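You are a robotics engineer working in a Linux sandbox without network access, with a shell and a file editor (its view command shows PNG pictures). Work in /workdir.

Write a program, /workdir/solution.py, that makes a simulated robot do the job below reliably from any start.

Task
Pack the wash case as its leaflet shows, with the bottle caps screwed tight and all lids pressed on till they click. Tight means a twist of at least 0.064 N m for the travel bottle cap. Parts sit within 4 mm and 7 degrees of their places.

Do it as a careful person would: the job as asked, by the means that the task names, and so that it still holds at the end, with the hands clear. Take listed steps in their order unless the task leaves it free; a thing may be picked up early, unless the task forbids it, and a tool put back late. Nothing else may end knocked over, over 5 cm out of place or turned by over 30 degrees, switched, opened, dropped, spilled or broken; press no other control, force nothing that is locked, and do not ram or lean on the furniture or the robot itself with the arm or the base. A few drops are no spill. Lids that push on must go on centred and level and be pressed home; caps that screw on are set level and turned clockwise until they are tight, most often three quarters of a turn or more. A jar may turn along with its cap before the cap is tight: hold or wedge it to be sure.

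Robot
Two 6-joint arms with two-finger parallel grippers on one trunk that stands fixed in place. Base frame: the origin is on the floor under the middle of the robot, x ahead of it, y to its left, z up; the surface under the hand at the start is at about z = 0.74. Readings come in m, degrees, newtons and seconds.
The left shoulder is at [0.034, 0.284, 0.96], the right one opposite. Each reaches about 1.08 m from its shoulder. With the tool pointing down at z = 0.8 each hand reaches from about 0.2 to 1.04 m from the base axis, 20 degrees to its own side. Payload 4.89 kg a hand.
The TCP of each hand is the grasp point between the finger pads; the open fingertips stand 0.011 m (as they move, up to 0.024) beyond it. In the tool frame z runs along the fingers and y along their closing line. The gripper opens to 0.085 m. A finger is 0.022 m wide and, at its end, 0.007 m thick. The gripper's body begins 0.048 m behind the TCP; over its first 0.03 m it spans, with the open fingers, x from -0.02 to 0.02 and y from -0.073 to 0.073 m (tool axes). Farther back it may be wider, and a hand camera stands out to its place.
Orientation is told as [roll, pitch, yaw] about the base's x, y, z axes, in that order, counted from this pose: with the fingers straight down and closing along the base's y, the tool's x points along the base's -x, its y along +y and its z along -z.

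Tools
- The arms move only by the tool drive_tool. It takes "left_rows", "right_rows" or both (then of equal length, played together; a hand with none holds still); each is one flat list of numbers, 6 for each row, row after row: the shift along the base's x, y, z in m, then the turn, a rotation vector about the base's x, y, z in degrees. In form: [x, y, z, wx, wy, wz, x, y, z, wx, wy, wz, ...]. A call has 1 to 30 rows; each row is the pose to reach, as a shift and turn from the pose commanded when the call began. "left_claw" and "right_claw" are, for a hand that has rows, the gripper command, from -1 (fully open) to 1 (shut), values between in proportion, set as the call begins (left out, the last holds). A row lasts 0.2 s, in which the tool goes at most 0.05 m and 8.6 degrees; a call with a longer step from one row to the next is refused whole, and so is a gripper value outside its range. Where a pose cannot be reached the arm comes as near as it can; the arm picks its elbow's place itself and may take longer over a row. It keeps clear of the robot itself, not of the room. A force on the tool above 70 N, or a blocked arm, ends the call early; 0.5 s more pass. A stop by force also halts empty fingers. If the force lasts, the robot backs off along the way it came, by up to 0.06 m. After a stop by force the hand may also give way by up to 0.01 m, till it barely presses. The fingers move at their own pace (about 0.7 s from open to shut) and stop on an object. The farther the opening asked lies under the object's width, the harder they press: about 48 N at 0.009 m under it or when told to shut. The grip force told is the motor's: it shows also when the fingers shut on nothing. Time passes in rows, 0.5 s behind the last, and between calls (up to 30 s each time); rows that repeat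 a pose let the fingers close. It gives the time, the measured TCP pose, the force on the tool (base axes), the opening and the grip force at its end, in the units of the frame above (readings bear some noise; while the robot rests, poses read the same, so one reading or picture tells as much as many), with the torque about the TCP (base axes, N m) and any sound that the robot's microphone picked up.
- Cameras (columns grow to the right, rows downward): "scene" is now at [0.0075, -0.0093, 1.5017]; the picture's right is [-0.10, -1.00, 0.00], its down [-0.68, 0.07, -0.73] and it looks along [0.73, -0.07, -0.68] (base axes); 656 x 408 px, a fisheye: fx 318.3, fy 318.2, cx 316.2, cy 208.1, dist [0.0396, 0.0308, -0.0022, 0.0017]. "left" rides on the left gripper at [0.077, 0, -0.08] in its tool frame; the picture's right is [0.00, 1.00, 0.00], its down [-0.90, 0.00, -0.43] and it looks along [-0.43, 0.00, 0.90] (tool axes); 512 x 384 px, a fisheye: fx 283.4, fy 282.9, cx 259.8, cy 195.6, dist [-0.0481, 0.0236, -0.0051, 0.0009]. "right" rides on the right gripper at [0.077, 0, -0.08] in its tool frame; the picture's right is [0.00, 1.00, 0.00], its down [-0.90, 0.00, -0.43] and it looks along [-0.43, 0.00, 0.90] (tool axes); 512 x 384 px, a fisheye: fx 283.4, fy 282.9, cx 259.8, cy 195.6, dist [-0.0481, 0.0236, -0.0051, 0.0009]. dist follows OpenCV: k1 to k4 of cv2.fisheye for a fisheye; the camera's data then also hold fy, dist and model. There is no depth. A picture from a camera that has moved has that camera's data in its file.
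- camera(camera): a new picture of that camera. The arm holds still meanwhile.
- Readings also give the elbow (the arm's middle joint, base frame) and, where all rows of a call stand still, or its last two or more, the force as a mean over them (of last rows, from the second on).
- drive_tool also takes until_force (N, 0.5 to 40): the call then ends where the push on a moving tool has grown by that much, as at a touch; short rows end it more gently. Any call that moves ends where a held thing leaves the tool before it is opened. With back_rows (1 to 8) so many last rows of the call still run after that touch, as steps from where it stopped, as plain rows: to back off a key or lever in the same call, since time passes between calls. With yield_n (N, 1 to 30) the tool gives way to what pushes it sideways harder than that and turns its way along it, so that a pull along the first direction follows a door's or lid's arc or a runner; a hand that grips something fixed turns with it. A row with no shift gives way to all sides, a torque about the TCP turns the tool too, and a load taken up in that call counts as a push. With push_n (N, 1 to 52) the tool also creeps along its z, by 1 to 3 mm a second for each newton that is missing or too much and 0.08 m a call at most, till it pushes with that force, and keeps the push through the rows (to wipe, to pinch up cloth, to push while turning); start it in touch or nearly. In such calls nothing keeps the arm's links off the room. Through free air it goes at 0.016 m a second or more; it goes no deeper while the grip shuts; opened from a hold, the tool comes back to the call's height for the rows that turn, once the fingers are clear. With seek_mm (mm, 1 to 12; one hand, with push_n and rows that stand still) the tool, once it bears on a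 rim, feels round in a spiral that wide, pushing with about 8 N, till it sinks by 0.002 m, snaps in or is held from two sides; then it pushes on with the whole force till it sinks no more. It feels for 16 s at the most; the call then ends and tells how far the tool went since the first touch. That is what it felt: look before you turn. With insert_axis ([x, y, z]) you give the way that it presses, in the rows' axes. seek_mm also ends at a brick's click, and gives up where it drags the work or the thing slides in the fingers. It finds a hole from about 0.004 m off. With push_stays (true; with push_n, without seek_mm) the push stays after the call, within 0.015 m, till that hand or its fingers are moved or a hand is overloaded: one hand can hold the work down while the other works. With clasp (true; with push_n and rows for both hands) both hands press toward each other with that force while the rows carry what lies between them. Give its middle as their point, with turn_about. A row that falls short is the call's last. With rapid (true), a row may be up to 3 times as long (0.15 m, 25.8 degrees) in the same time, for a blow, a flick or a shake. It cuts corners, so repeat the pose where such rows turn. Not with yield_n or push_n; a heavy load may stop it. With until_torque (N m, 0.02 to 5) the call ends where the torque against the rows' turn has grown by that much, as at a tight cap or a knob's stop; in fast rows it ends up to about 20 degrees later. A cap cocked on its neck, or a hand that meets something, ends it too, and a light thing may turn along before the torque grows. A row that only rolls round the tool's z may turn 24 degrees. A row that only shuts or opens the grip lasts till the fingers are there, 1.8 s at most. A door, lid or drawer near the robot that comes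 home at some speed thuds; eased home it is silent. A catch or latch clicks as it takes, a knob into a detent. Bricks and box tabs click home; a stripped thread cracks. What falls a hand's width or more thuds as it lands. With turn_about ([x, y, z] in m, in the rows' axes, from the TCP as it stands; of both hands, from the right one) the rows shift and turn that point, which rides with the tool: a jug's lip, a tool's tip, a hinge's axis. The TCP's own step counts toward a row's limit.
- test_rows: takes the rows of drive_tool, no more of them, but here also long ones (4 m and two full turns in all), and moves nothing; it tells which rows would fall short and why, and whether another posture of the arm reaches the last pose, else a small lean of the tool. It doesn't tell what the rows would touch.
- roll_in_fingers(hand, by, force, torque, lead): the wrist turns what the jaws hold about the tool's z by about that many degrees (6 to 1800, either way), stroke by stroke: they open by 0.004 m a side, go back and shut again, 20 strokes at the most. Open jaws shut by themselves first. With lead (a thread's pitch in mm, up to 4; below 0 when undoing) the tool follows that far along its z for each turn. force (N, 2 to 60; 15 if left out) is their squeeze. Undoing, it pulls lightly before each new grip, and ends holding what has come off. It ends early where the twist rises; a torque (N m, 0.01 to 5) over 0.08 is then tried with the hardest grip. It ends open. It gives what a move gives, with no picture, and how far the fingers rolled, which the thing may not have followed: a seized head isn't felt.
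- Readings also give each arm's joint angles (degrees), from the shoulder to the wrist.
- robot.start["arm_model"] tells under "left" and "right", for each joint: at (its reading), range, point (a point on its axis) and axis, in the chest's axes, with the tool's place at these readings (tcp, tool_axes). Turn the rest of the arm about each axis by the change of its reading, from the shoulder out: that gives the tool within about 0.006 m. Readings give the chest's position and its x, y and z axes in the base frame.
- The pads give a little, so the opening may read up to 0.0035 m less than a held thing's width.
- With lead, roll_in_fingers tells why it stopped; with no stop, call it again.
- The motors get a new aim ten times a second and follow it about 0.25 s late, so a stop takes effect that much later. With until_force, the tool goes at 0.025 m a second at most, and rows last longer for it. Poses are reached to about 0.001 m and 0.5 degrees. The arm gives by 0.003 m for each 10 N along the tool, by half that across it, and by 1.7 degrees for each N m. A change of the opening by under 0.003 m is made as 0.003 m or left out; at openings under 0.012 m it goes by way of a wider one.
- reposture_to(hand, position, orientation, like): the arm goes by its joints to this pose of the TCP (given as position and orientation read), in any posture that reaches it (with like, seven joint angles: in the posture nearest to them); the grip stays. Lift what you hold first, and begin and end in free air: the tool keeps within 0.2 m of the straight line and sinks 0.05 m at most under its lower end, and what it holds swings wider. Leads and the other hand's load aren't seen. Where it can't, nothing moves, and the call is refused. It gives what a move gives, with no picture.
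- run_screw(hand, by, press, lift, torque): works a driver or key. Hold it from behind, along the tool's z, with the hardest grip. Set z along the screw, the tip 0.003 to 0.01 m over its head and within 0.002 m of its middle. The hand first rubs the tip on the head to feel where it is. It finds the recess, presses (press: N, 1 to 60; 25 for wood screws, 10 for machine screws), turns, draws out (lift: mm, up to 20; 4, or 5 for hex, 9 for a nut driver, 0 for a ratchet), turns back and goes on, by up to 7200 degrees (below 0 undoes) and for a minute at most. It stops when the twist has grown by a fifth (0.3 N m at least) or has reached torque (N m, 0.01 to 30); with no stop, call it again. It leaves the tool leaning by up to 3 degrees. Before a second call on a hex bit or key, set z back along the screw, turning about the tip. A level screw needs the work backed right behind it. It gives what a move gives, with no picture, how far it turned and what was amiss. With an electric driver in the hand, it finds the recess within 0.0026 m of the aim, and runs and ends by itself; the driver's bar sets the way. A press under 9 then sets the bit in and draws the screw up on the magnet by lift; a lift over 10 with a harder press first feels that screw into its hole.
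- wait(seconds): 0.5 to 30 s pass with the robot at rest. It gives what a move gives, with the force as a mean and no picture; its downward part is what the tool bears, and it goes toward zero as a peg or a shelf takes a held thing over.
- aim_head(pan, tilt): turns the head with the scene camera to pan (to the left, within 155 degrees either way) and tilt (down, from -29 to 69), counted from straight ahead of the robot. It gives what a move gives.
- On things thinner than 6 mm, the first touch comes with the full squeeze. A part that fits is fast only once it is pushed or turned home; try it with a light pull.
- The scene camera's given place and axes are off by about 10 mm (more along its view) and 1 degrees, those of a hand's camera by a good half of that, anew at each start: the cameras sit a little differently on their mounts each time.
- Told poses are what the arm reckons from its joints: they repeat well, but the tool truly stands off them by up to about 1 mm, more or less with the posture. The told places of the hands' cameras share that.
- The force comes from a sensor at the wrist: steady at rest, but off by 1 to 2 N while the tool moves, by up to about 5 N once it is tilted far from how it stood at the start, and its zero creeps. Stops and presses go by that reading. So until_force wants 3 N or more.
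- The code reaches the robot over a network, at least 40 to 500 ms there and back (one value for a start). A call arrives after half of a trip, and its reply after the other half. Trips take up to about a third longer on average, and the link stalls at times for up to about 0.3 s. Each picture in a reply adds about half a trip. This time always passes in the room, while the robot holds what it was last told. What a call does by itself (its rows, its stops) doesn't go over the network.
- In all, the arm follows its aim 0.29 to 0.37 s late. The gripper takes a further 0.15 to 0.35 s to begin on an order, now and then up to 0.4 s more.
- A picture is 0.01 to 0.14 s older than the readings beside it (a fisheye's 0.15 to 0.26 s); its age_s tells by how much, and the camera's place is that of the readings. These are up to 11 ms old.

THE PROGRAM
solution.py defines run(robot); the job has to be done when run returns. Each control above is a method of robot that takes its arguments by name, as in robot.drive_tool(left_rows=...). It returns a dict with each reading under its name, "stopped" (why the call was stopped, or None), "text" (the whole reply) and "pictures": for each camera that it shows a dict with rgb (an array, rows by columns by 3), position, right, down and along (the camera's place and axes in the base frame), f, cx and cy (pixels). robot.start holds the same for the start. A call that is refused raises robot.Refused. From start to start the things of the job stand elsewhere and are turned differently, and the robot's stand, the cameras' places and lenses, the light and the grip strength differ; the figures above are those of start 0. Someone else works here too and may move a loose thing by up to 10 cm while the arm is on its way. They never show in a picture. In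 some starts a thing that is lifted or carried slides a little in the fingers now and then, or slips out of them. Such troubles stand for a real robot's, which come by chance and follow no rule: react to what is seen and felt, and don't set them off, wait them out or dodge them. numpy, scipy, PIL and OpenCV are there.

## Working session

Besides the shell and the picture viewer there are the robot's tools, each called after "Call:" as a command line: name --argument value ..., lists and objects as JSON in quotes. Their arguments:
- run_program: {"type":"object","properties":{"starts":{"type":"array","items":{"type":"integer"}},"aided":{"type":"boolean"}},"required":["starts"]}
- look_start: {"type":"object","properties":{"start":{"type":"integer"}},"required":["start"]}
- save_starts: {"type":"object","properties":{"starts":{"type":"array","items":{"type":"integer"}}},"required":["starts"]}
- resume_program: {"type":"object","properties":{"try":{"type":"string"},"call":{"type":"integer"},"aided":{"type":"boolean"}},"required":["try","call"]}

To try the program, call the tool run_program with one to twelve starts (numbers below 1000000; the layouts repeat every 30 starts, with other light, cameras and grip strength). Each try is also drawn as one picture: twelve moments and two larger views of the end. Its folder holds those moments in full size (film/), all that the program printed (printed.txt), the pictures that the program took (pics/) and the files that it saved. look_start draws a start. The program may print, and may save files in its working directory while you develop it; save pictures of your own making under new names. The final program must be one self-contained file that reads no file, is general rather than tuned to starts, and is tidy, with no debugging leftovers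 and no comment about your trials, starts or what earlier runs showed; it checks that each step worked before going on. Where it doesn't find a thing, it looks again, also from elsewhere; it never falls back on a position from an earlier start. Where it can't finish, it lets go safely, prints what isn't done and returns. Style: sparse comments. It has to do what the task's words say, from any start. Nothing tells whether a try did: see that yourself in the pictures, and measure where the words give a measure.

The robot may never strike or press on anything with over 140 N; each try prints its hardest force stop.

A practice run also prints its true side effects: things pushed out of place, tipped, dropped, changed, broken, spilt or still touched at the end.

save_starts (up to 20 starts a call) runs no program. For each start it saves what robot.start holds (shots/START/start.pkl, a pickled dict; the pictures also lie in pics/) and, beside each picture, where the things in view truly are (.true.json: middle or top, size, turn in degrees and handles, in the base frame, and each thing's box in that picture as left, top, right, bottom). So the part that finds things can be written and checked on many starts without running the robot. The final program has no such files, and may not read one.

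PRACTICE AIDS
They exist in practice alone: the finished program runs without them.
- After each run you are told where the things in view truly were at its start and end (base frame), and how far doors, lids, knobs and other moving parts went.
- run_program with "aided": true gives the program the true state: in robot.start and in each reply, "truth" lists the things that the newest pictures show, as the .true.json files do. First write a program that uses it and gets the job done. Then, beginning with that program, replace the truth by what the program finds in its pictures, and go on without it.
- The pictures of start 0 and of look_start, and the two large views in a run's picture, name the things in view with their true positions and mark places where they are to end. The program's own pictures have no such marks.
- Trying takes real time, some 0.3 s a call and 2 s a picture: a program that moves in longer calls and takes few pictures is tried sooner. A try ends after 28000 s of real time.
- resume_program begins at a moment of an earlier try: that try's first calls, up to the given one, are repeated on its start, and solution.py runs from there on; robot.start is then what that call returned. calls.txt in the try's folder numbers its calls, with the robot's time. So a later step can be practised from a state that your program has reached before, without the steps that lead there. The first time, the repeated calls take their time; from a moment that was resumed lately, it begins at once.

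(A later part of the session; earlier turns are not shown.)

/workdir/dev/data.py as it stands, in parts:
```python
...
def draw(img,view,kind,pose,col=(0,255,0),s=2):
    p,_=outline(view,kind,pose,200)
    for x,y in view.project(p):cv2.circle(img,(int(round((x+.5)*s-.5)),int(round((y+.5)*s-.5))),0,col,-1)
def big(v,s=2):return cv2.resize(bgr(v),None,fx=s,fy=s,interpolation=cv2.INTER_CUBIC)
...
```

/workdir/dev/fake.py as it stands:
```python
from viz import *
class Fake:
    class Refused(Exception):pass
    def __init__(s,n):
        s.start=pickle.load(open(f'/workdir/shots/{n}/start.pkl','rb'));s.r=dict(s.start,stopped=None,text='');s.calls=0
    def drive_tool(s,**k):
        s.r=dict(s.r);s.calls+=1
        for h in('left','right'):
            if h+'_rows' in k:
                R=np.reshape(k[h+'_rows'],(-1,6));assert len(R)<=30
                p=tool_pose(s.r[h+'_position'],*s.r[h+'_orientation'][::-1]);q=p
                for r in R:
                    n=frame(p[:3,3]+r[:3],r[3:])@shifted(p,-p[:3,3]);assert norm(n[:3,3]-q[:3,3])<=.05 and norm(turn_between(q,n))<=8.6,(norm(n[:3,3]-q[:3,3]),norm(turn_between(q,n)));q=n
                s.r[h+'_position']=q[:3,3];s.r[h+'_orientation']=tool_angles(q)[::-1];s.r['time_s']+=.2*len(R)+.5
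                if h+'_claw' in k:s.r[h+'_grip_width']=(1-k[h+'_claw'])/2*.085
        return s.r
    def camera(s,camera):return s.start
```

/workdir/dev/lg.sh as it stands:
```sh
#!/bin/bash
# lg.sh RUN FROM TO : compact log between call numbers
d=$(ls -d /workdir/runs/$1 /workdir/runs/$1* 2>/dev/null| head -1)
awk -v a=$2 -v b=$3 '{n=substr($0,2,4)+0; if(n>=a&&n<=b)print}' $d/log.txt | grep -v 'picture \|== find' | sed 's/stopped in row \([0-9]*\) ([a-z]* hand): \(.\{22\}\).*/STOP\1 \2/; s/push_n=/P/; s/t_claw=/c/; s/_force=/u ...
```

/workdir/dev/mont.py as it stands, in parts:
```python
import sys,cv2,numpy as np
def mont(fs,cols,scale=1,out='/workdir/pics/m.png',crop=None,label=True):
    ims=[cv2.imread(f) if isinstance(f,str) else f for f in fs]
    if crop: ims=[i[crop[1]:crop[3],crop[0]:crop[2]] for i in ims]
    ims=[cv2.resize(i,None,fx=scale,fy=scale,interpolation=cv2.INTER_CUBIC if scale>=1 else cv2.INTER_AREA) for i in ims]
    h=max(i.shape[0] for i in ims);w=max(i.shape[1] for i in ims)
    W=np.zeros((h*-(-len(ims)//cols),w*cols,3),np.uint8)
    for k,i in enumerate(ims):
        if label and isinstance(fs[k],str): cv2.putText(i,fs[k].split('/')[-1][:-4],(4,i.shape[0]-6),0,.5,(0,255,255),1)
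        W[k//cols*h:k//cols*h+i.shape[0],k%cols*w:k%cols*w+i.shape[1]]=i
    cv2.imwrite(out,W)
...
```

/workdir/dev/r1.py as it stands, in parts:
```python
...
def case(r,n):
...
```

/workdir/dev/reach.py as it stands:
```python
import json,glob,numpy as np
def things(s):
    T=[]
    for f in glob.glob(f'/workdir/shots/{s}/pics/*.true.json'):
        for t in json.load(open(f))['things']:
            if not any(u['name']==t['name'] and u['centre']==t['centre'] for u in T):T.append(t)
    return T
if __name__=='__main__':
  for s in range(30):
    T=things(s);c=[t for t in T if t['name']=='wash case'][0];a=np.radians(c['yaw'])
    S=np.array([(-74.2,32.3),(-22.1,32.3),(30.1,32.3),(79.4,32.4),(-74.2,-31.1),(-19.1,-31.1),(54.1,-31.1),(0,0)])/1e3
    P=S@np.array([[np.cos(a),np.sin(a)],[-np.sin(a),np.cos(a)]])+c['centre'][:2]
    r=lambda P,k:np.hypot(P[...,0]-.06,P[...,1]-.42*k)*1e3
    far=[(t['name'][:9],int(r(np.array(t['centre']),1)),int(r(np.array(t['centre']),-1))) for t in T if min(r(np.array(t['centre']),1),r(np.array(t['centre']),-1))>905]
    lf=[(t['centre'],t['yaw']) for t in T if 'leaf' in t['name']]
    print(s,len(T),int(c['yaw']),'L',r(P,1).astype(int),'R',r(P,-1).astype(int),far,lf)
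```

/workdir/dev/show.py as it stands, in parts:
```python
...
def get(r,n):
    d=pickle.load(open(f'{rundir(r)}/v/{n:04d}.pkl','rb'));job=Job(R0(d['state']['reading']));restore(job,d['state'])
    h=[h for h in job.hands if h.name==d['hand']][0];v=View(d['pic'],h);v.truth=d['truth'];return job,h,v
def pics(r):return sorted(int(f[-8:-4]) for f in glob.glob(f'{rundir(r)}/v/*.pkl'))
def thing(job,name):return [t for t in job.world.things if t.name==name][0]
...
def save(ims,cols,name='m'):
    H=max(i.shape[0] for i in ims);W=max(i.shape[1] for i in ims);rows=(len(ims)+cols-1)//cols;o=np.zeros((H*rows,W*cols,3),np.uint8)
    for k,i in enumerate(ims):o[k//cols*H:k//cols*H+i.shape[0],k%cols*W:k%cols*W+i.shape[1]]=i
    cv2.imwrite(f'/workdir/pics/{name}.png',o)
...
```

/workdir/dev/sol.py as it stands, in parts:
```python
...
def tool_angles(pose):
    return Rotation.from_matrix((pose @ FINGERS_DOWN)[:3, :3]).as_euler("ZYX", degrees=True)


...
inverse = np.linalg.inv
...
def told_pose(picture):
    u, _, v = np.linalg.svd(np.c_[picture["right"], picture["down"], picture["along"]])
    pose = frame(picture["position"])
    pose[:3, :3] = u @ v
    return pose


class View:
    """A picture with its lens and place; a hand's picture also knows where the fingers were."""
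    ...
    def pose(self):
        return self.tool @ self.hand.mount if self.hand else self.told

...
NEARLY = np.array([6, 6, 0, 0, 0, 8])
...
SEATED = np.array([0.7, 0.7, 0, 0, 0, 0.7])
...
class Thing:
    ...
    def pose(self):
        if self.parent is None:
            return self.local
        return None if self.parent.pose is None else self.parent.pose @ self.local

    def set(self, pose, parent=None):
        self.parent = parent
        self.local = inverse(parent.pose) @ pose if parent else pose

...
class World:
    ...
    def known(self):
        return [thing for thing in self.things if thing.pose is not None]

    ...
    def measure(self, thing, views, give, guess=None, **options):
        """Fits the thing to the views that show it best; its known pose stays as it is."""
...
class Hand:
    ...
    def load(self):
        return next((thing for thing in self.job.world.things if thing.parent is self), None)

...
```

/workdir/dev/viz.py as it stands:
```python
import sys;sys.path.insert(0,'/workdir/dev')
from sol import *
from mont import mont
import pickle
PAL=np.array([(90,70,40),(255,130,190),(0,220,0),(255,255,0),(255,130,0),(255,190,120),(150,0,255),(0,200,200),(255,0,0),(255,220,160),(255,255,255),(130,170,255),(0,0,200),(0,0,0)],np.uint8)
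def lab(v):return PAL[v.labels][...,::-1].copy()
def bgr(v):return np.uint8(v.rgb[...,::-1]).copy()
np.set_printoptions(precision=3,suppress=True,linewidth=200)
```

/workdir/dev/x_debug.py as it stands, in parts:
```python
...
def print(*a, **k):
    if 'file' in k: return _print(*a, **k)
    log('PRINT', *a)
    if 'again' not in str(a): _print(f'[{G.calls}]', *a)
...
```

```bash
cd /workdir/dev; ./lg.sh 039_start138 75 160 ' l n\| r n' | head -70; echo; ./lg.sh 039_start123 380 474 ' l n\| r n' | head -70
```

```text
75 fit wash case give6 169/320=0.52 move [-3.95 5.64 0.] [0. 0. -6.43]
75 errs wash case:[6.19 51.71 0. 0.49] shampoo bottle:[1.17 0.37 0.41]
75 PRINT the wash case has moved; trying again
75 == place left
77 fit wash case give6 159/320=0.49 move [-0.07 -0.11 -0.] [0. 0. 0.05]
77 errs wash case:[6.19 51.71 0. 0.49] shampoo bottle:[0.29 -0.48 0.71]
77 fit wash case give0.7 159/320=0.49 move [-0.07 -0.1 -0.] [0. 0. 0.04]
82 LOWER shampoo bottle straight felt [-0.3 -0.6 -0.2] height -3.4
85 fit wash case give6 157/273=0.56 move [0.03 -1.04 -0.] [0. 0. -0.22]
85 errs wash case:[6.22 51.67 -0. 0.27] shampoo bottle:[-0. -1.43 8.5]
85 fit shampoo bottle give0.7 24/55=0.40 move [0.14 1.12 0.] [0. 0. 0.]
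87 fit shampoo bottle give0.7 44/59=0.69 move [-2.59 0.13 0.] [0. 0. 0.]
87 ######## pack shower gel bottle cpu 21
89 fit wash case give6 161/252=0.63 move [-0.38 0.16 -0.] [0. 0. -0.02]
89 fit soap dish lid give6 8/16=0.38 move [1.32 2.45 0.] [0. 0. -1.45]
89 errs wash case:[5.84 51.83 -0. 0.24] shampoo bottle:[-2.95 -1.15 8.5]
89 fit wash case give0.7 161/252=0.63 move [0. 0. 0.] [0. 0. -0.]
89 == pick shower gel bottle left Hold(width=36, tips=42, yaw=0.0, aside=0.0, cost=0.0) lean 0 rest 0 cost 0.0
91 errs wash case:[5.84 51.83 -0. 0.24] shampoo bottle:[-2.95 -1.15 8.5]
94 errs wash case:[5.84 51.83 -0. 0.24] shampoo bottle:[-2.95 -1.15 8.5]
97 fit conditioner bottle give6 17/17=0.77 move [0.19 -0.27 0.] [0. 0. 0.]
97 errs wash case:[5.84 51.83 -0. 0.24] shampoo bottle:[-2.95 -1.15 8.5]
99 == place left
101 fit wash case give6 112/194=0.56 move [0.45 0.5 0.] [0. 0. -0.03]
101 fit night cream pot give6 1/1=0.17 move [-0.28 0.87 0.] [0. 0. 0.]
101 errs wash case:[6.29 52.33 -0. 0.22] shampoo bottle:[-2.47 -0.67 8.5] shower gel bottle:[0.6 0.59 0.3]
101 fit wash case give0.7 112/194=0.56 move [0. 0. 0.] [0. 0. -0.]
106 LOWER shower gel bottle straight felt [-0.1 0.5 0.1] height 0.0
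109 fit wash case give6 113/202=0.55 move [-0.02 -0.38 0.] [0. 0. -0.09]
109 errs wash case:[6.27 51.95 -0. 0.12] shampoo bottle:[-2.37 -1.11 8.5]
109 fit shower gel bottle give0.7 55/55=0.92 move [0.1 -0.32 0.] [0. 0. -0.]
109 ######## pack conditioner bottle cpu 23
111 fit wash case give6 116/194=0.58 move [-0.37 -0.05 -0.] [0. 0. 0.08]
111 errs wash case:[5.9 51.9 -0. 0.21] shampoo bottle:[-2.85 -1.11 8.5]
111 fit wash case give0.7 116/196=0.58 move [0. 0. 0.] [0. 0. -0.]
111 == pick conditioner bottle left Hold(width=36, tips=42, yaw=0.0, aside=0.0, cost=0.0) lean 0 rest 0 cost 0.0
113 fit shower gel bottle's cap give6 27/27=0.84 move [1.21 0.21 0.] [0. 0. 0.]
113 errs wash case:[5.9 51.9 -0. 0.2] shampoo bottle:[-2.84 -1.11 8.5]
116 fit shower gel bottle's cap give6 15/19=0.62 move [1.77 1.04 0.] [0. 0. 0.]
116 errs wash case:[5.9 51.9 -0. 0.2] shampoo bottle:[-2.84 -1.11 8.5]
119 errs wash case:[5.9 51.9 -0. 0.2] shampoo bottle:[-2.84 -1.11 8.5]
121 == place left
124 fit wash case give6 73/100=0.70 move [-0.05 0.05 -0.] [0. 0. -0.05]
124 fit soap dish lid give6 11/15=0.55 move [0.46 -0.11 0.] [0. 0. -0.]
124 errs wash case:[5.84 51.96 -0. 0.16] shampoo bottle:[-2.84 -1.09 8.5] conditioner bottle:[-0.25 -0.48 -0.2]
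124 fit wash case give0.7 74/101=0.70 move [-0. -0.01 -0.] [0. 0. 0.]
129 LOWER conditioner bottle straight felt [0.1 0.2 -0.2] height -0.1
132 fit wash case give6 90/188=0.47 move [-0.95 -8.16 0.] [0. 0. -0.01]
132 errs wash case:[5.84 51.95 -0. 0.16] shampoo bottle:[-2.84 -1.09 8.5]
132 fit conditioner bottle give0.7 47/56=0.77 move [-0.3 0.25 0.] [0. 0. -0.]
132 ######## pack shampoo bottle's cap cpu 26
134 fit wash case give6 53/133=0.38 move [-0.06 -0.04 0.] [0. 0. -0.04]
134 errs wash case:[5.84 51.95 -0. 0.16] shampoo bottle:[-2.84 -1.09 8.5]
134 fit shampoo bottle give0.7 9/56=0.15 move [1.82 0. 0.] [0. 0. -0.]
134 == pick shampoo bottle's cap left Hold(width=30, tips=6, yaw=0.0, aside=0.0, cost=0.0) lean 0 rest 0 cost 0.0
136 errs wash case:[5.84 51.95 -0. 0.16] shampoo bottle:[-2.84 -1.09 8.5]
139 errs wash case:[5.84 51.95 -0. 0.16] shampoo bottle:[-2.84 -1.09 8.5]
142 errs wash case:[5.84 51.95 -0. 0.16] shampoo bottle:[-2.84 -1.09 8.5]
144 == place left
146 fit wash case give6 53/160=0.32 move [0.12 2. 0.] [0. 0. -1.28]
146 errs wash case:[5.84 51.95 -0. 0.16] shampoo bottle:[-2.84 -1.09 8.5] shampoo bottle's cap:[0.35 -0.16 0.55]
146 fit shampoo bottle give0.7 21/33=0.55 move [-0.15 0.91 0.] [0. 0. -0.]
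151 LOWER shampoo bottle's cap straight felt [-0.4 0.3 0.5] height 0.1
154 fit wash case give6 51/190=0.26 move [-1.05 -7.23 0.] [0. 0. -1.19]
154 errs wash case:[5.84 51.95 -0. 0.16] shampoo bottle:[-2.84 -1.09 8.5] shampoo bottle's cap:[5.16 -1.09 6.25]
154 fit shampoo bottle's cap give0.7 15/90=0.16 move [0.18 0.55 0.] [0. 0. -0.]
156 fit shampoo bottle's cap give0.7 15/90=0.16 move [-0.41 0.73 0.] [0. 0. -0.]
156 PRINT the shampoo bottle's cap is not in its place; trying again

380 fit soap give6 27/35=0.68 move [0.16 -0.2 0.] [0. 0. 0.81]
380 errs wash case:[0.09 0.07 -0. 0.14]
383 fit soap give6 22/31=0.61 move [0.43 -0.57 0.] [0. 0. 0.98]
383 errs wash case:[0.09 0.07 -0. 0.14]
385 == set_down left 
387 errs wash case:[0.09 0.07 -0. 0.14] soap dish:[0.31 -0.06 -0.55 0.1]
391 fit wash case give6 49/60=0.75 move [-1.62 -1.09 0.] [0. 0. -0.14]
391 errs wash case:[0.09 0.07 -0. 0.14]
391 PRINT the soap dish is to be gripped anew; trying again
391 == stage soap dish
391 == pick soap dish left Hold(width=73.5, tips=11.5, yaw=90, aside=0, cost=0.0) lean 0 rest 0 cost 0.0
394 errs wash case:[0.09 0.07 -0. 0.14]
397 errs wash case:[0.09 0.07 -0. 0.14]
400 errs wash case:[0.09 0.07 -0. 0.14]
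402 == set_down left 
404 errs wash case:[0.09 0.07 -0. 0.14] soap dish:[-0.03 -0.04 -0.05 0.08]
408 errs wash case:[0.09 0.07 -0. 0.14]
408 PRINT the soap dish is to be gripped anew; trying again
408 == stage soap dish
408 == pick soap dish left Hold(width=73.5, tips=11.5, yaw=90, aside=0, cost=0.0) lean 0 rest 0 cost 0.0
410 errs wash case:[0.09 0.07 -0. 0.14]
413 errs wash case:[0.09 0.07 -0. 0.14]
416 errs wash case:[0.09 0.07 -0. 0.14]
418 == set_down left 
420 errs wash case:[0.09 0.07 -0. 0.14] soap dish:[-0.15 0.23 0.05 -0.16]
424 errs wash case:[0.09 0.07 -0. 0.14]
424 PRINT the soap dish is to be gripped anew; trying again
424 == stage soap dish
424 == pick soap dish left Hold(width=73.5, tips=11.5, yaw=90, aside=0, cost=0.0) lean 0 rest 0 cost 0.0
426 errs wash case:[0.09 0.07 -0. 0.14]
429 errs wash case:[0.09 0.07 -0. 0.14]
432 errs wash case:[0.09 0.07 -0. 0.14]
434 == set_down left 
436 errs wash case:[0.09 0.07 -0. 0.14] soap dish:[-0.39 -0.09 0.25 -0.25]
440 errs wash case:[0.09 0.07 -0. 0.14]
440 PRINT the soap dish is to be gripped anew; trying again
440 == stage soap dish
440 == pick soap dish left Hold(width=73.5, tips=11.5, yaw=90, aside=0, cost=0.0) lean 0 rest 0 cost 0.0
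442 errs wash case:[0.09 0.07 -0. 0.14]
445 errs wash case:[0.09 0.07 -0. 0.14]
448 errs wash case:[0.09 0.07 -0. 0.14]
450 == set_down left 
452 errs wash case:[0.09 0.07 -0. 0.14] soap dish:[0.73 0.01 0.15 -0.06]
456 errs wash case:[0.09 0.07 -0. 0.14]
456 PRINT the soap dish is to be gripped anew; trying again
456 == stage soap dish
456 == pick soap dish left Hold(width=73.5, tips=11.5, yaw=90, aside=0, cost=0.0) lean 0 rest 0 cost 0.0
458 errs wash case:[0.09 0.07 -0. 0.14]
461 errs wash case:[0.09 0.07 -0. 0.14]
464 errs wash case:[0.09 0.07 -0. 0.14]
466 == set_down left 
468 errs wash case:[0.09 0.07 -0. 0.14] soap dish:[0.72 0.24 0.35 -0.24]
472 errs wash case:[0.09 0.07 -0. 0.14]
472 PRINT Stopped: the soap dish is to be gripped anew.
472 == finish
473 PRINT Not done: soap dish, soap, soap dish lid, wash case lid.
473 VERDICT BAD night cream pot:unseen soap dish:[-96.1 371.8 -26.2] soap:[-101.1 -151.2 -31.] soap dish lid:[-138.1 -313.2 -37.8] caps [541, 540, 539]
```

```bash
cd /workdir/dev; cat show.py; cat t11.py; ls ../runs/038_start120/pics | grep png | tr '\n' ' '; cat ../runs/038_start120/printed.txt
```

```text
from data import *
import copy,time
exec(open('/workdir/dev/x_debug.py').read().split('def tname')[1].split('def terr')[0].join(['def tname','']))
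src=open('/workdir/dev/x_debug.py').read()
exec(src[src.index('def restore'):src.index('def wrap_method')])
class R0:
    class Refused(Exception):pass
    def __init__(s,r):s.start=dict(r,pictures={k:dict(position=[0,0,0],right=[1,0,0],down=[0,1,0],along=[0,0,1]) for k in('left','right')})
NOM=frame((.077,0,-.08),(-20.0,-20.0,88.37))
_restore=restore
def restore(job,s):
    _restore(job,s)
    for h,d in zip(job.hands,s['hands']):
        if 'told_mount' not in d:h.mount=NOM@h.mount
def rundir(r):return sorted(glob.glob(f'/workdir/runs/{r}')+glob.glob(f'/workdir/runs/{r}_*'))[0]
def get(r,n):
    d=pickle.load(open(f'{rundir(r)}/v/{n:04d}.pkl','rb'));job=Job(R0(d['state']['reading']));restore(job,d['state'])
    h=[h for h in job.hands if h.name==d['hand']][0];v=View(d['pic'],h);v.truth=d['truth'];return job,h,v
def pics(r):return sorted(int(f[-8:-4]) for f in glob.glob(f'{rundir(r)}/v/*.pkl'))
def thing(job,name):return [t for t in job.world.things if t.name==name][0]
def overlay(r,n,s=1.25,labels=False,gain=1.3):
    job,h,v=get(r,n);img=cv2.resize(lab(v),None,fx=s,fy=s,interpolation=0) if labels else np.uint8(np.clip(big(v,s)*gain,0,255))
    for t in job.world.known():draw(img,v,t.kind,t.pose,(0,0,255) if t.parent is h else (0,255,0),s)
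    cv2.putText(img,f'{r} {n}',(4,14),0,.5,(0,255,255),1);return img
def save(ims,cols,name='m'):
    H=max(i.shape[0] for i in ims);W=max(i.shape[1] for i in ims);rows=(len(ims)+cols-1)//cols;o=np.zeros((H*rows,W*cols,3),np.uint8)
    for k,i in enumerate(ims):o[k//cols*H:k//cols*H+i.shape[0],k%cols*W:k%cols*W+i.shape[1]]=i
    cv2.imwrite(f'/workdir/pics/{name}.png',o)
if __name__=='__main__':
    ims=[];r=None
    for a in sys.argv[1:]:
        if 'start' in a:r=a
        else:ims.append(overlay(r,int(a.rstrip('L')),1.25 if len(sys.argv)<7 else .9,a.endswith('L')))
    save(ims,2 if len(ims)<5 else 3)
# planner on all layouts from the truth
from t9 import *
from fake import Fake
from reach import things
tables=pickle.load(open('tables.pkl','rb'))
def setup(n):
    job=Job(Fake(n));w=job.world;P=job.robot.start['pictures'];V=[View(p) for p in P.values()]
    w.table=shifted(find_table(V),(.012,0,0));w.leaflet=find_leaflet(V,w.table)
    T=list(things(n))
    for t in w.things:
        u=[u for u in T if u['name']==tname(t)][0];T.remove(u);t.set(upright(*u['centre'][:2],TABLE,u['yaw']))
    return job
if __name__=='__main__':
  for n in map(int,sys.argv[1:]):
    job=setup(n);s='';t0=time.time()
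    for part in job.parts:
        p=plan_transfer(job.hands,part,job.homes(part),ajar)
        if p is None:s+=f' {part.name}:NONE'
        else:
            s+=f" {p[0].name[0]}{tool_angles(p[1].grasp)[1]:.0f}"+"abcd"[part.kind.holds.index(p[1].hold)].strip('a')
            for h in job.hands:h.parked=h is not p[0]
        part.set(lifted(part.home,part.seat.loose*MM*bool(part.seat.fasten)),part.host)
        if part.seat.fasten=='screw':
            q=plan_stroke(job.hands,part);s+='[NONE]' if q is None else f"[{q[0].name[0]}{tool_angles(q[1])[1]:.0f}:{q[2]}]"
        if part.seat.fasten=='press':
            q=plan_press(job.hands,part);s+='[NONE]' if q is None else f"[{q[0].name[0]}{tool_angles(q[1])[1]:.0f}]"
        part.set(part.home,part.host)
    print(n,s.replace('-0(','0(').replace('-0:','0:').replace('-0]','0]'),round(time.time()-t0))
000_left.png 000_right.png 000_scene.png 004_right.png 006_right.png 009_right.png 011_right.png 014_right.png 016_right.png 020_left.png 023_left.png 025_left.png 028_left.png 030_left.png 033_left.png 036_left.png 038_left.png 041_left.png 044_left.png 046_left.png 050_left.png 054_left.png 056_left.png 059_left.png 069_left.png 072_left.png 074_left.png 078_left.png 081_left.png 084_left.png 086_left.png 096_left.png 098_left.png 101_left.png 104_left.png 107_left.png 110_left.png 112_left.png 122_left.png 124_left.png 126_left.png 130_left.png 133_left.png 135_left.png 139_left.png 145_left.png 152_left.png 159_left.png 167_left.png 170_left.png 194_left.png 196_left.png 199_left.png 203_left.png 205_left.png 208_left.png 217_left.png 219_left.png 243_left.png 245_left.png 248_left.png 252_left.png 254_left.png 257_left.png 263_left.png 270_left.png 276_left.png 282_left.png 289_left.png 295_left.png 301_left.png 308_left.png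 314_left.png 320_left.png 327_left.png 335_left.png 339_left.png 342_left.png 344_left.png 347_left.png 350_left.png 352_left.png 355_left.png 361_left.png 365_left.png 367_left.png 369_left.png 372_left.png 375_left.png 377_left.png 381_left.png 386_left.png 390_left.png 392_left.png 394_left.png 398_left.png 401_left.png 404_left.png 407_left.png 410_left.png 412_left.png 416_left.png 421_left.png 425_left.png 428_left.png 431_left.png 435_left.png 438_left.png 440_left.png 443_left.png 449_left.png 455_left.png 462_left.png 468_left.png 474_left.png 480_left.png 486_left.png 493_left.png 499_left.png 505_left.png 511_left.png 519_left.png 524_left.png 526_left.png 528_left.png 531_left.png 534_left.png 536_left.png 539_left.png 545_left.png 552_left.png 557_left.png 561_left.png the conditioner bottle's cap does not go in; trying again
the conditioner bottle's cap does not go in; trying again
the conditioner bottle's cap does not go in; trying again
the conditioner bottle's cap has moved; trying again
the conditioner bottle's cap does not go in; trying again
the conditioner bottle's cap does not go in; trying again
Stopped: the conditioner bottle's cap does not go in.
Not done: conditioner bottle's cap, toothbrush tube, day cream pot, night cream pot, day cream pot's lid, night cream pot's lid, soap dish, soap, soap dish lid, wash case lid.
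```

```bash
cd /workdir/dev; cat > raw.py <<'E'
import sys,cv2,glob,numpy as np
r=sys.argv[1];ims=[]
for a in sys.argv[2:]:
    f=glob.glob(f'/workdir/runs/{r}/pics/{int(a):03d}_*.png')[0];im=cv2.imread(f)
    im=np.uint8(np.clip(im*1.4,0,255));cv2.putText(im,a,(4,16),0,.6,(0,255,255),2);ims.append(im)
cols=3;H,W=ims[0].shape[:2];rows=(len(ims)+cols-1)//cols;o=np.zeros((H*rows,W*cols,3),np.uint8)
for k,i in enumerate(ims):o[k//cols*H:k//cols*H+H,k%cols*W:k%cols*W+W]=i[:H,:W]
cv2.imwrite('/workdir/pics/m.png',o)
E
python3 raw.py 038_start120 219 243 254 257 263 270 327 355 361
```

```text
(no output)
```

View /workdir/pics/m.png

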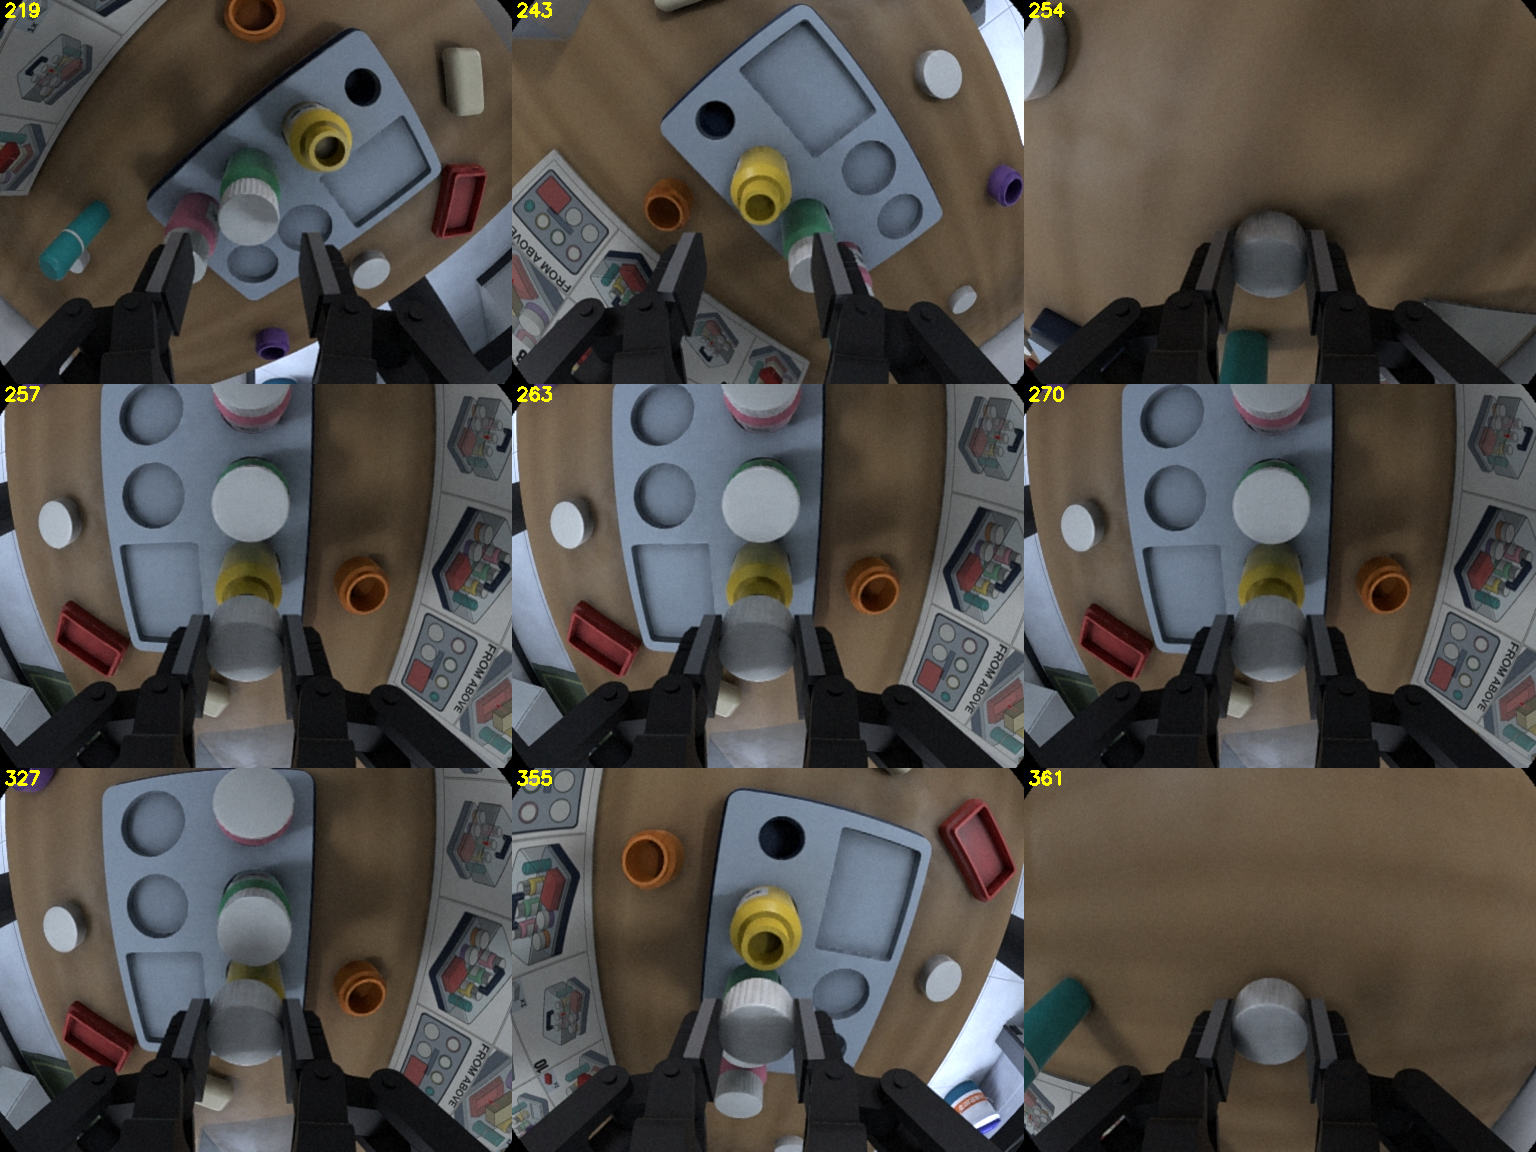

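```bash
cd /workdir/dev; grep '######' ../runs/039_start120/log.txt | head -8; cat ../runs/038_start120/pics/243_left.json | head -c 900; echo; cat data.py | head -40; python3 raw.py 038_start120 276 289 301 314 320 335 344 347 352
```

```text
[  26   59.5] ######## pack shampoo bottle cpu 10
[  54  124.2] ######## pack shower gel bottle cpu 13
[  76  168.1] ######## pack conditioner bottle cpu 16
[  99  215.0] ######## pack shampoo bottle's cap cpu 19
[ 143  320.6] ######## pack shower gel bottle's cap cpu 22
[ 187  422.8] ######## pack conditioner bottle's cap cpu 25
[ 231  529.7] ######## pack toothbrush tube cpu 28
[ 255  576.7] ######## pack day cream pot cpu 30
{"position": [0.7682, -0.0942, 0.9704], "right": [-0.7566, 0.6538, -0.0006], "down": [0.5893, 0.6823, 0.4326], "along": [0.2832, 0.327, -0.9016], "f": 283.4, "cx": 259.8, "cy": 195.6, "fy": 282.9, "dist": [-0.0481, 0.0236, -0.0051, 0.0009], "model": "fisheye", "age_s": 0.229}
from viz import *
import glob
class H:
    def __init__(s,name):s.name=name;s.side=1 if name=='left' else -1;s.mount=frame((.077,0,-.08),(-20.0,-20.0,88.37));s.calibrated=False
def load(n):
    f=sorted(glob.glob(f'/workdir/runs/*_start{n}/survey.pkl'))[-1]
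    d=pickle.load(open(f,'rb'));hands={k:H(k) for k in('left','right')};views=[]
    truth={}
    for v in d['views']:
        h=hands[v['hand']];h.pose=v['tool'];h.opening=v['opening']
        w=View(v['pic'],h);w.tag=v['tag'];views.append(w)
        for t in v['truth']:truth[(t['name'],tuple(t['centre']))]=t
    return d,hands,views,list(truth.values())
def draw(img,view,kind,pose,col=(0,255,0),s=2):
    p,_=outline(view,kind,pose,200)
    for x,y in view.project(p):cv2.circle(img,(int(round((x+.5)*s-.5)),int(round((y+.5)*s-.5))),0,col,-1)
def big(v,s=2):return cv2.resize(bgr(v),None,fx=s,fy=s,interpolation=cv2.INTER_CUBIC)
def edges(v,kind,p,mask,s=5,size=330,floor=0,gain=1.4,reach=3):
    c=v.project(put(p,kind.seen[0].middle[None]*.5+UP*kind.height*.35)[0]);M=np.array([[s,0,size/2-s*c[0]],[0,s,size/2-s*c[1]]])
    im=cv2.warpAffine(np.uint8(np.clip(bgr(v)*gain*(1-.3*mask[...,None]),0,255)),M,(size,size),flags=cv2.INTER_CUBIC)
    q,dd=outline(v,kind,p,90);ok=q[:,2]>floor;q,nn,e=trace(v,v.where(kind.colour),mask,q[ok],dd[ok],reach)
    if len(q):
      for a,b in zip(v.project(q),e):
        cv2.circle(im,tuple(int(round(x)) for x in (a-c)*s+size/2),1,(0,255,0) if np.isfinite(b[0]) else (255,0,0),-1)
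        if np.isfinite(b[0]):cv2.circle(im,tuple(int(round(x)) for x in (b-c)*s+size/2),1,(0,0,255),-1)
    return im
```

View /workdir/pics/m.png

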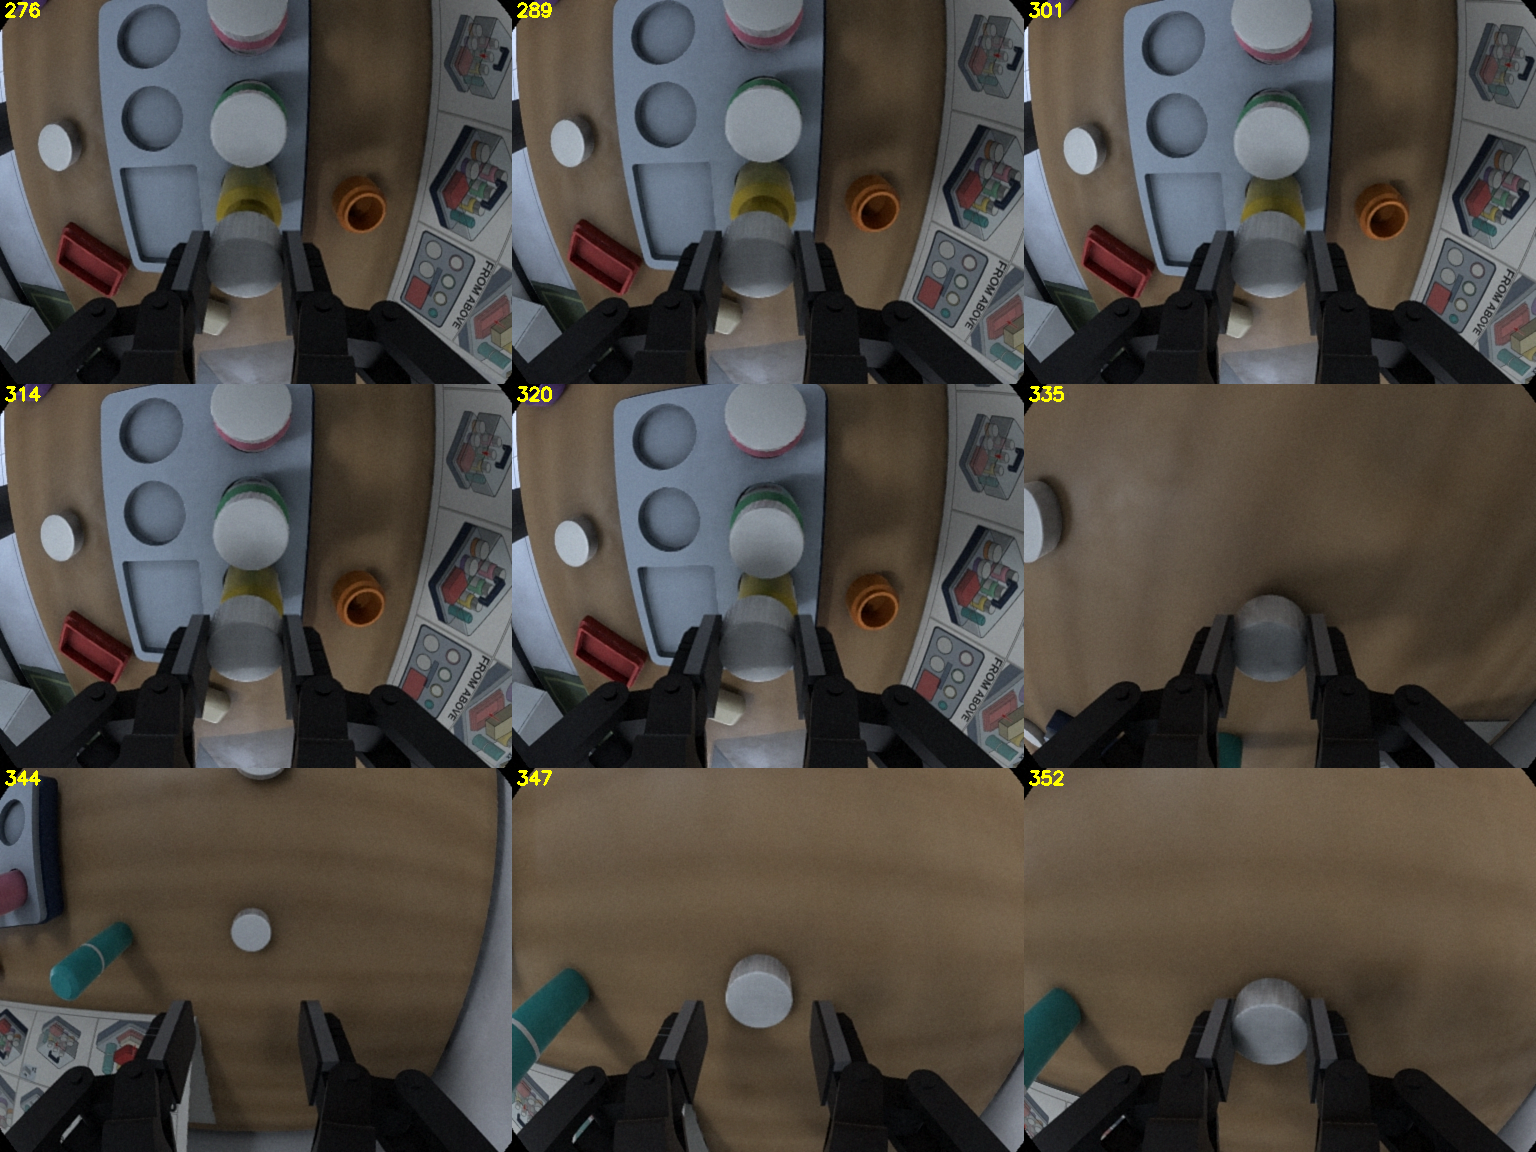

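```bash
cd /workdir/dev; cat > rp.py <<'E'
from show import *
import json
def rawview(r,n,job,opening):
    f=glob.glob(f'/workdir/runs/{r}/pics/{n:03d}_*.png')[0];p=json.load(open(f[:-4]+'.json'));p['rgb']=cv2.imread(f)[...,::-1].copy()
    h=[h for h in job.hands if h.name in f.split('/')[-1]][0]
    tool=told_pose(p)@inverse(h.told_mount)
    job.reading=dict(job.reading);job.reading[h.name+'_position']=tool[:3,3];job.reading[h.name+'_orientation']=tool_angles(tool)[::-1];job.reading[h.name+'_grip_width']=opening
    return h,View(p,h)
if __name__=='__main__':
    r='039_start120';ns=[n for n in pics(r) if 187<n<215];print(ns)
    job,h,v=get(r,ns[5]);cap=thing(job,"conditioner bottle's cap");b=cap.host;print(cap.parent is h)
    local=cap.local;cap.set(None);w=job.world
    ims=[]
    for n in (243,245,257,263,270,276,282,289,295,301,308,314,320,327):
        h,v=rawview('038_start120',n,job,.044 if n<250 else .03)
        if n>250:cap.parent=h;cap.local=local
        f=w.measure(job.case,[v],NEARLY,reach=8);d=(f.pose[:3,3]-job.case.pose[:3,3])*1e3
        if f.sure:job.case.set(f.pose)
        g=w.measure(b,[v],SEATED,reach=4);e=(g.pose[:3,3]-b.pose[:3,3])*1e3
        if g.sure:b.set(g.pose,b.parent)
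        print(n,'case',f.matched,f.shown,d.round(1),(job.case.pose[:3,3]*1e3).round(1),'bottle',g.matched,g.shown,e.round(1),(b.local[:3,3]*1e3).round(1),'tool',(h.pose[:3,3]*1e3).round(1))
        if n in(257,276,301,327):
            img=np.uint8(np.clip(big(v,1.25)*1.4,0,255))
            for t in w.known():draw(img,v,t.kind,t.pose,(0,255,0),1.25)
            ims.append(img)
    save(ims,2)
E
python3 rp.py
```

```text
[190, 192, 195, 198, 200, 203, 211, 213]
True
243 case 187 188 [-0.8 -0.7  0. ] [786.9  -6.  740. ] bottle 51 56 [-0.1 -0.6 -0. ] [29.9 31.6  8. ] tool [817.9 -36.  890.3]
245 case 29 32 [1.2 1.5 0. ] [788.1  -4.5 740. ] bottle 0 0 [ 0.  0. -0.] [29.9 31.6  8. ] tool [870.3 241.3 890.1]
257 case 83 83 [-0.4  0.1  0. ] [787.7  -4.3 740. ] bottle 21 35 [-0.4 -0.8 -0. ] [29.9 31.6  8. ] tool [818.4 -34.5 872.4]
263 case 82 82 [0.  0.2 0. ] [787.7  -4.1 740. ] bottle 27 34 [-0.1 -0.7  0. ] [29.9 31.6  8. ] tool [819.1 -34.2 872.8]
270 case 81 82 [-0.1  0.8  0. ] [787.7  -3.3 740. ] bottle 23 34 [-0.  -0.8  0. ] [29.9 31.6  8. ] tool [818.8 -33.5 872.8]
276 case 95 96 [-0.  -1.6  0. ] [787.7  -4.9 740. ] bottle 20 31 [ 0.2 -0.7  0. ] [29.9 31.6  8. ] tool [818.5 -30.8 873.2]
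282 case 84 100 [0.1 2.  0. ] [787.8  -2.9 740. ] bottle 22 34 [ 0.3 -0.9  0. ] [29.9 31.6  8. ] tool [818.1 -33.3 872.6]
289 case 81 81 [-0.1  0.2 -0. ] [787.7  -2.7 740. ] bottle 18 33 [ 0.3 -0.2  0. ] [29.9 31.6  8. ] tool [817.9 -32.9 872.6]
295 case 92 97 [ 0.1 -2.2 -0. ] [787.8  -4.9 740. ] bottle 16 30 [ 0.7 -0.6  0. ] [29.9 31.6  8. ] tool [819.2 -30.7 872.5]
301 case 93 96 [-0.2 -1.   0. ] [787.6  -5.9 740. ] bottle 15 23 [ 0.7 -0.5  0. ] [29.9 31.6  8. ] tool [819.6 -25.2 872.8]
308 case 97 119 [-0.1  0.4 -0. ] [787.5  -5.5 740. ] bottle 7 14 [ 0.1 -0.3  0. ] [29.9 31.6  8. ] tool [817.  -17.2 872.7]
314 case 87 87 [ 0.1 -0.2 -0. ] [787.6  -5.7 740. ] bottle 12 18 [ 0.4 -0.5  0. ] [29.9 31.6  8. ] tool [818.3 -22.4 872.6]
320 case 93 116 [ 0.2  0.1 -0. ] [787.8  -5.5 740. ] bottle 8 14 [ 0.1 -0.2  0. ] [29.9 31.6  8. ] tool [816.8 -18.6 872.3]
327 case 98 120 [-0.   0.1  0. ] [787.8  -5.4 740. ] bottle 9 13 [-0.2 -0.  -0. ] [29.9 31.6  8. ] tool [817.  -16.9 872.6]
```

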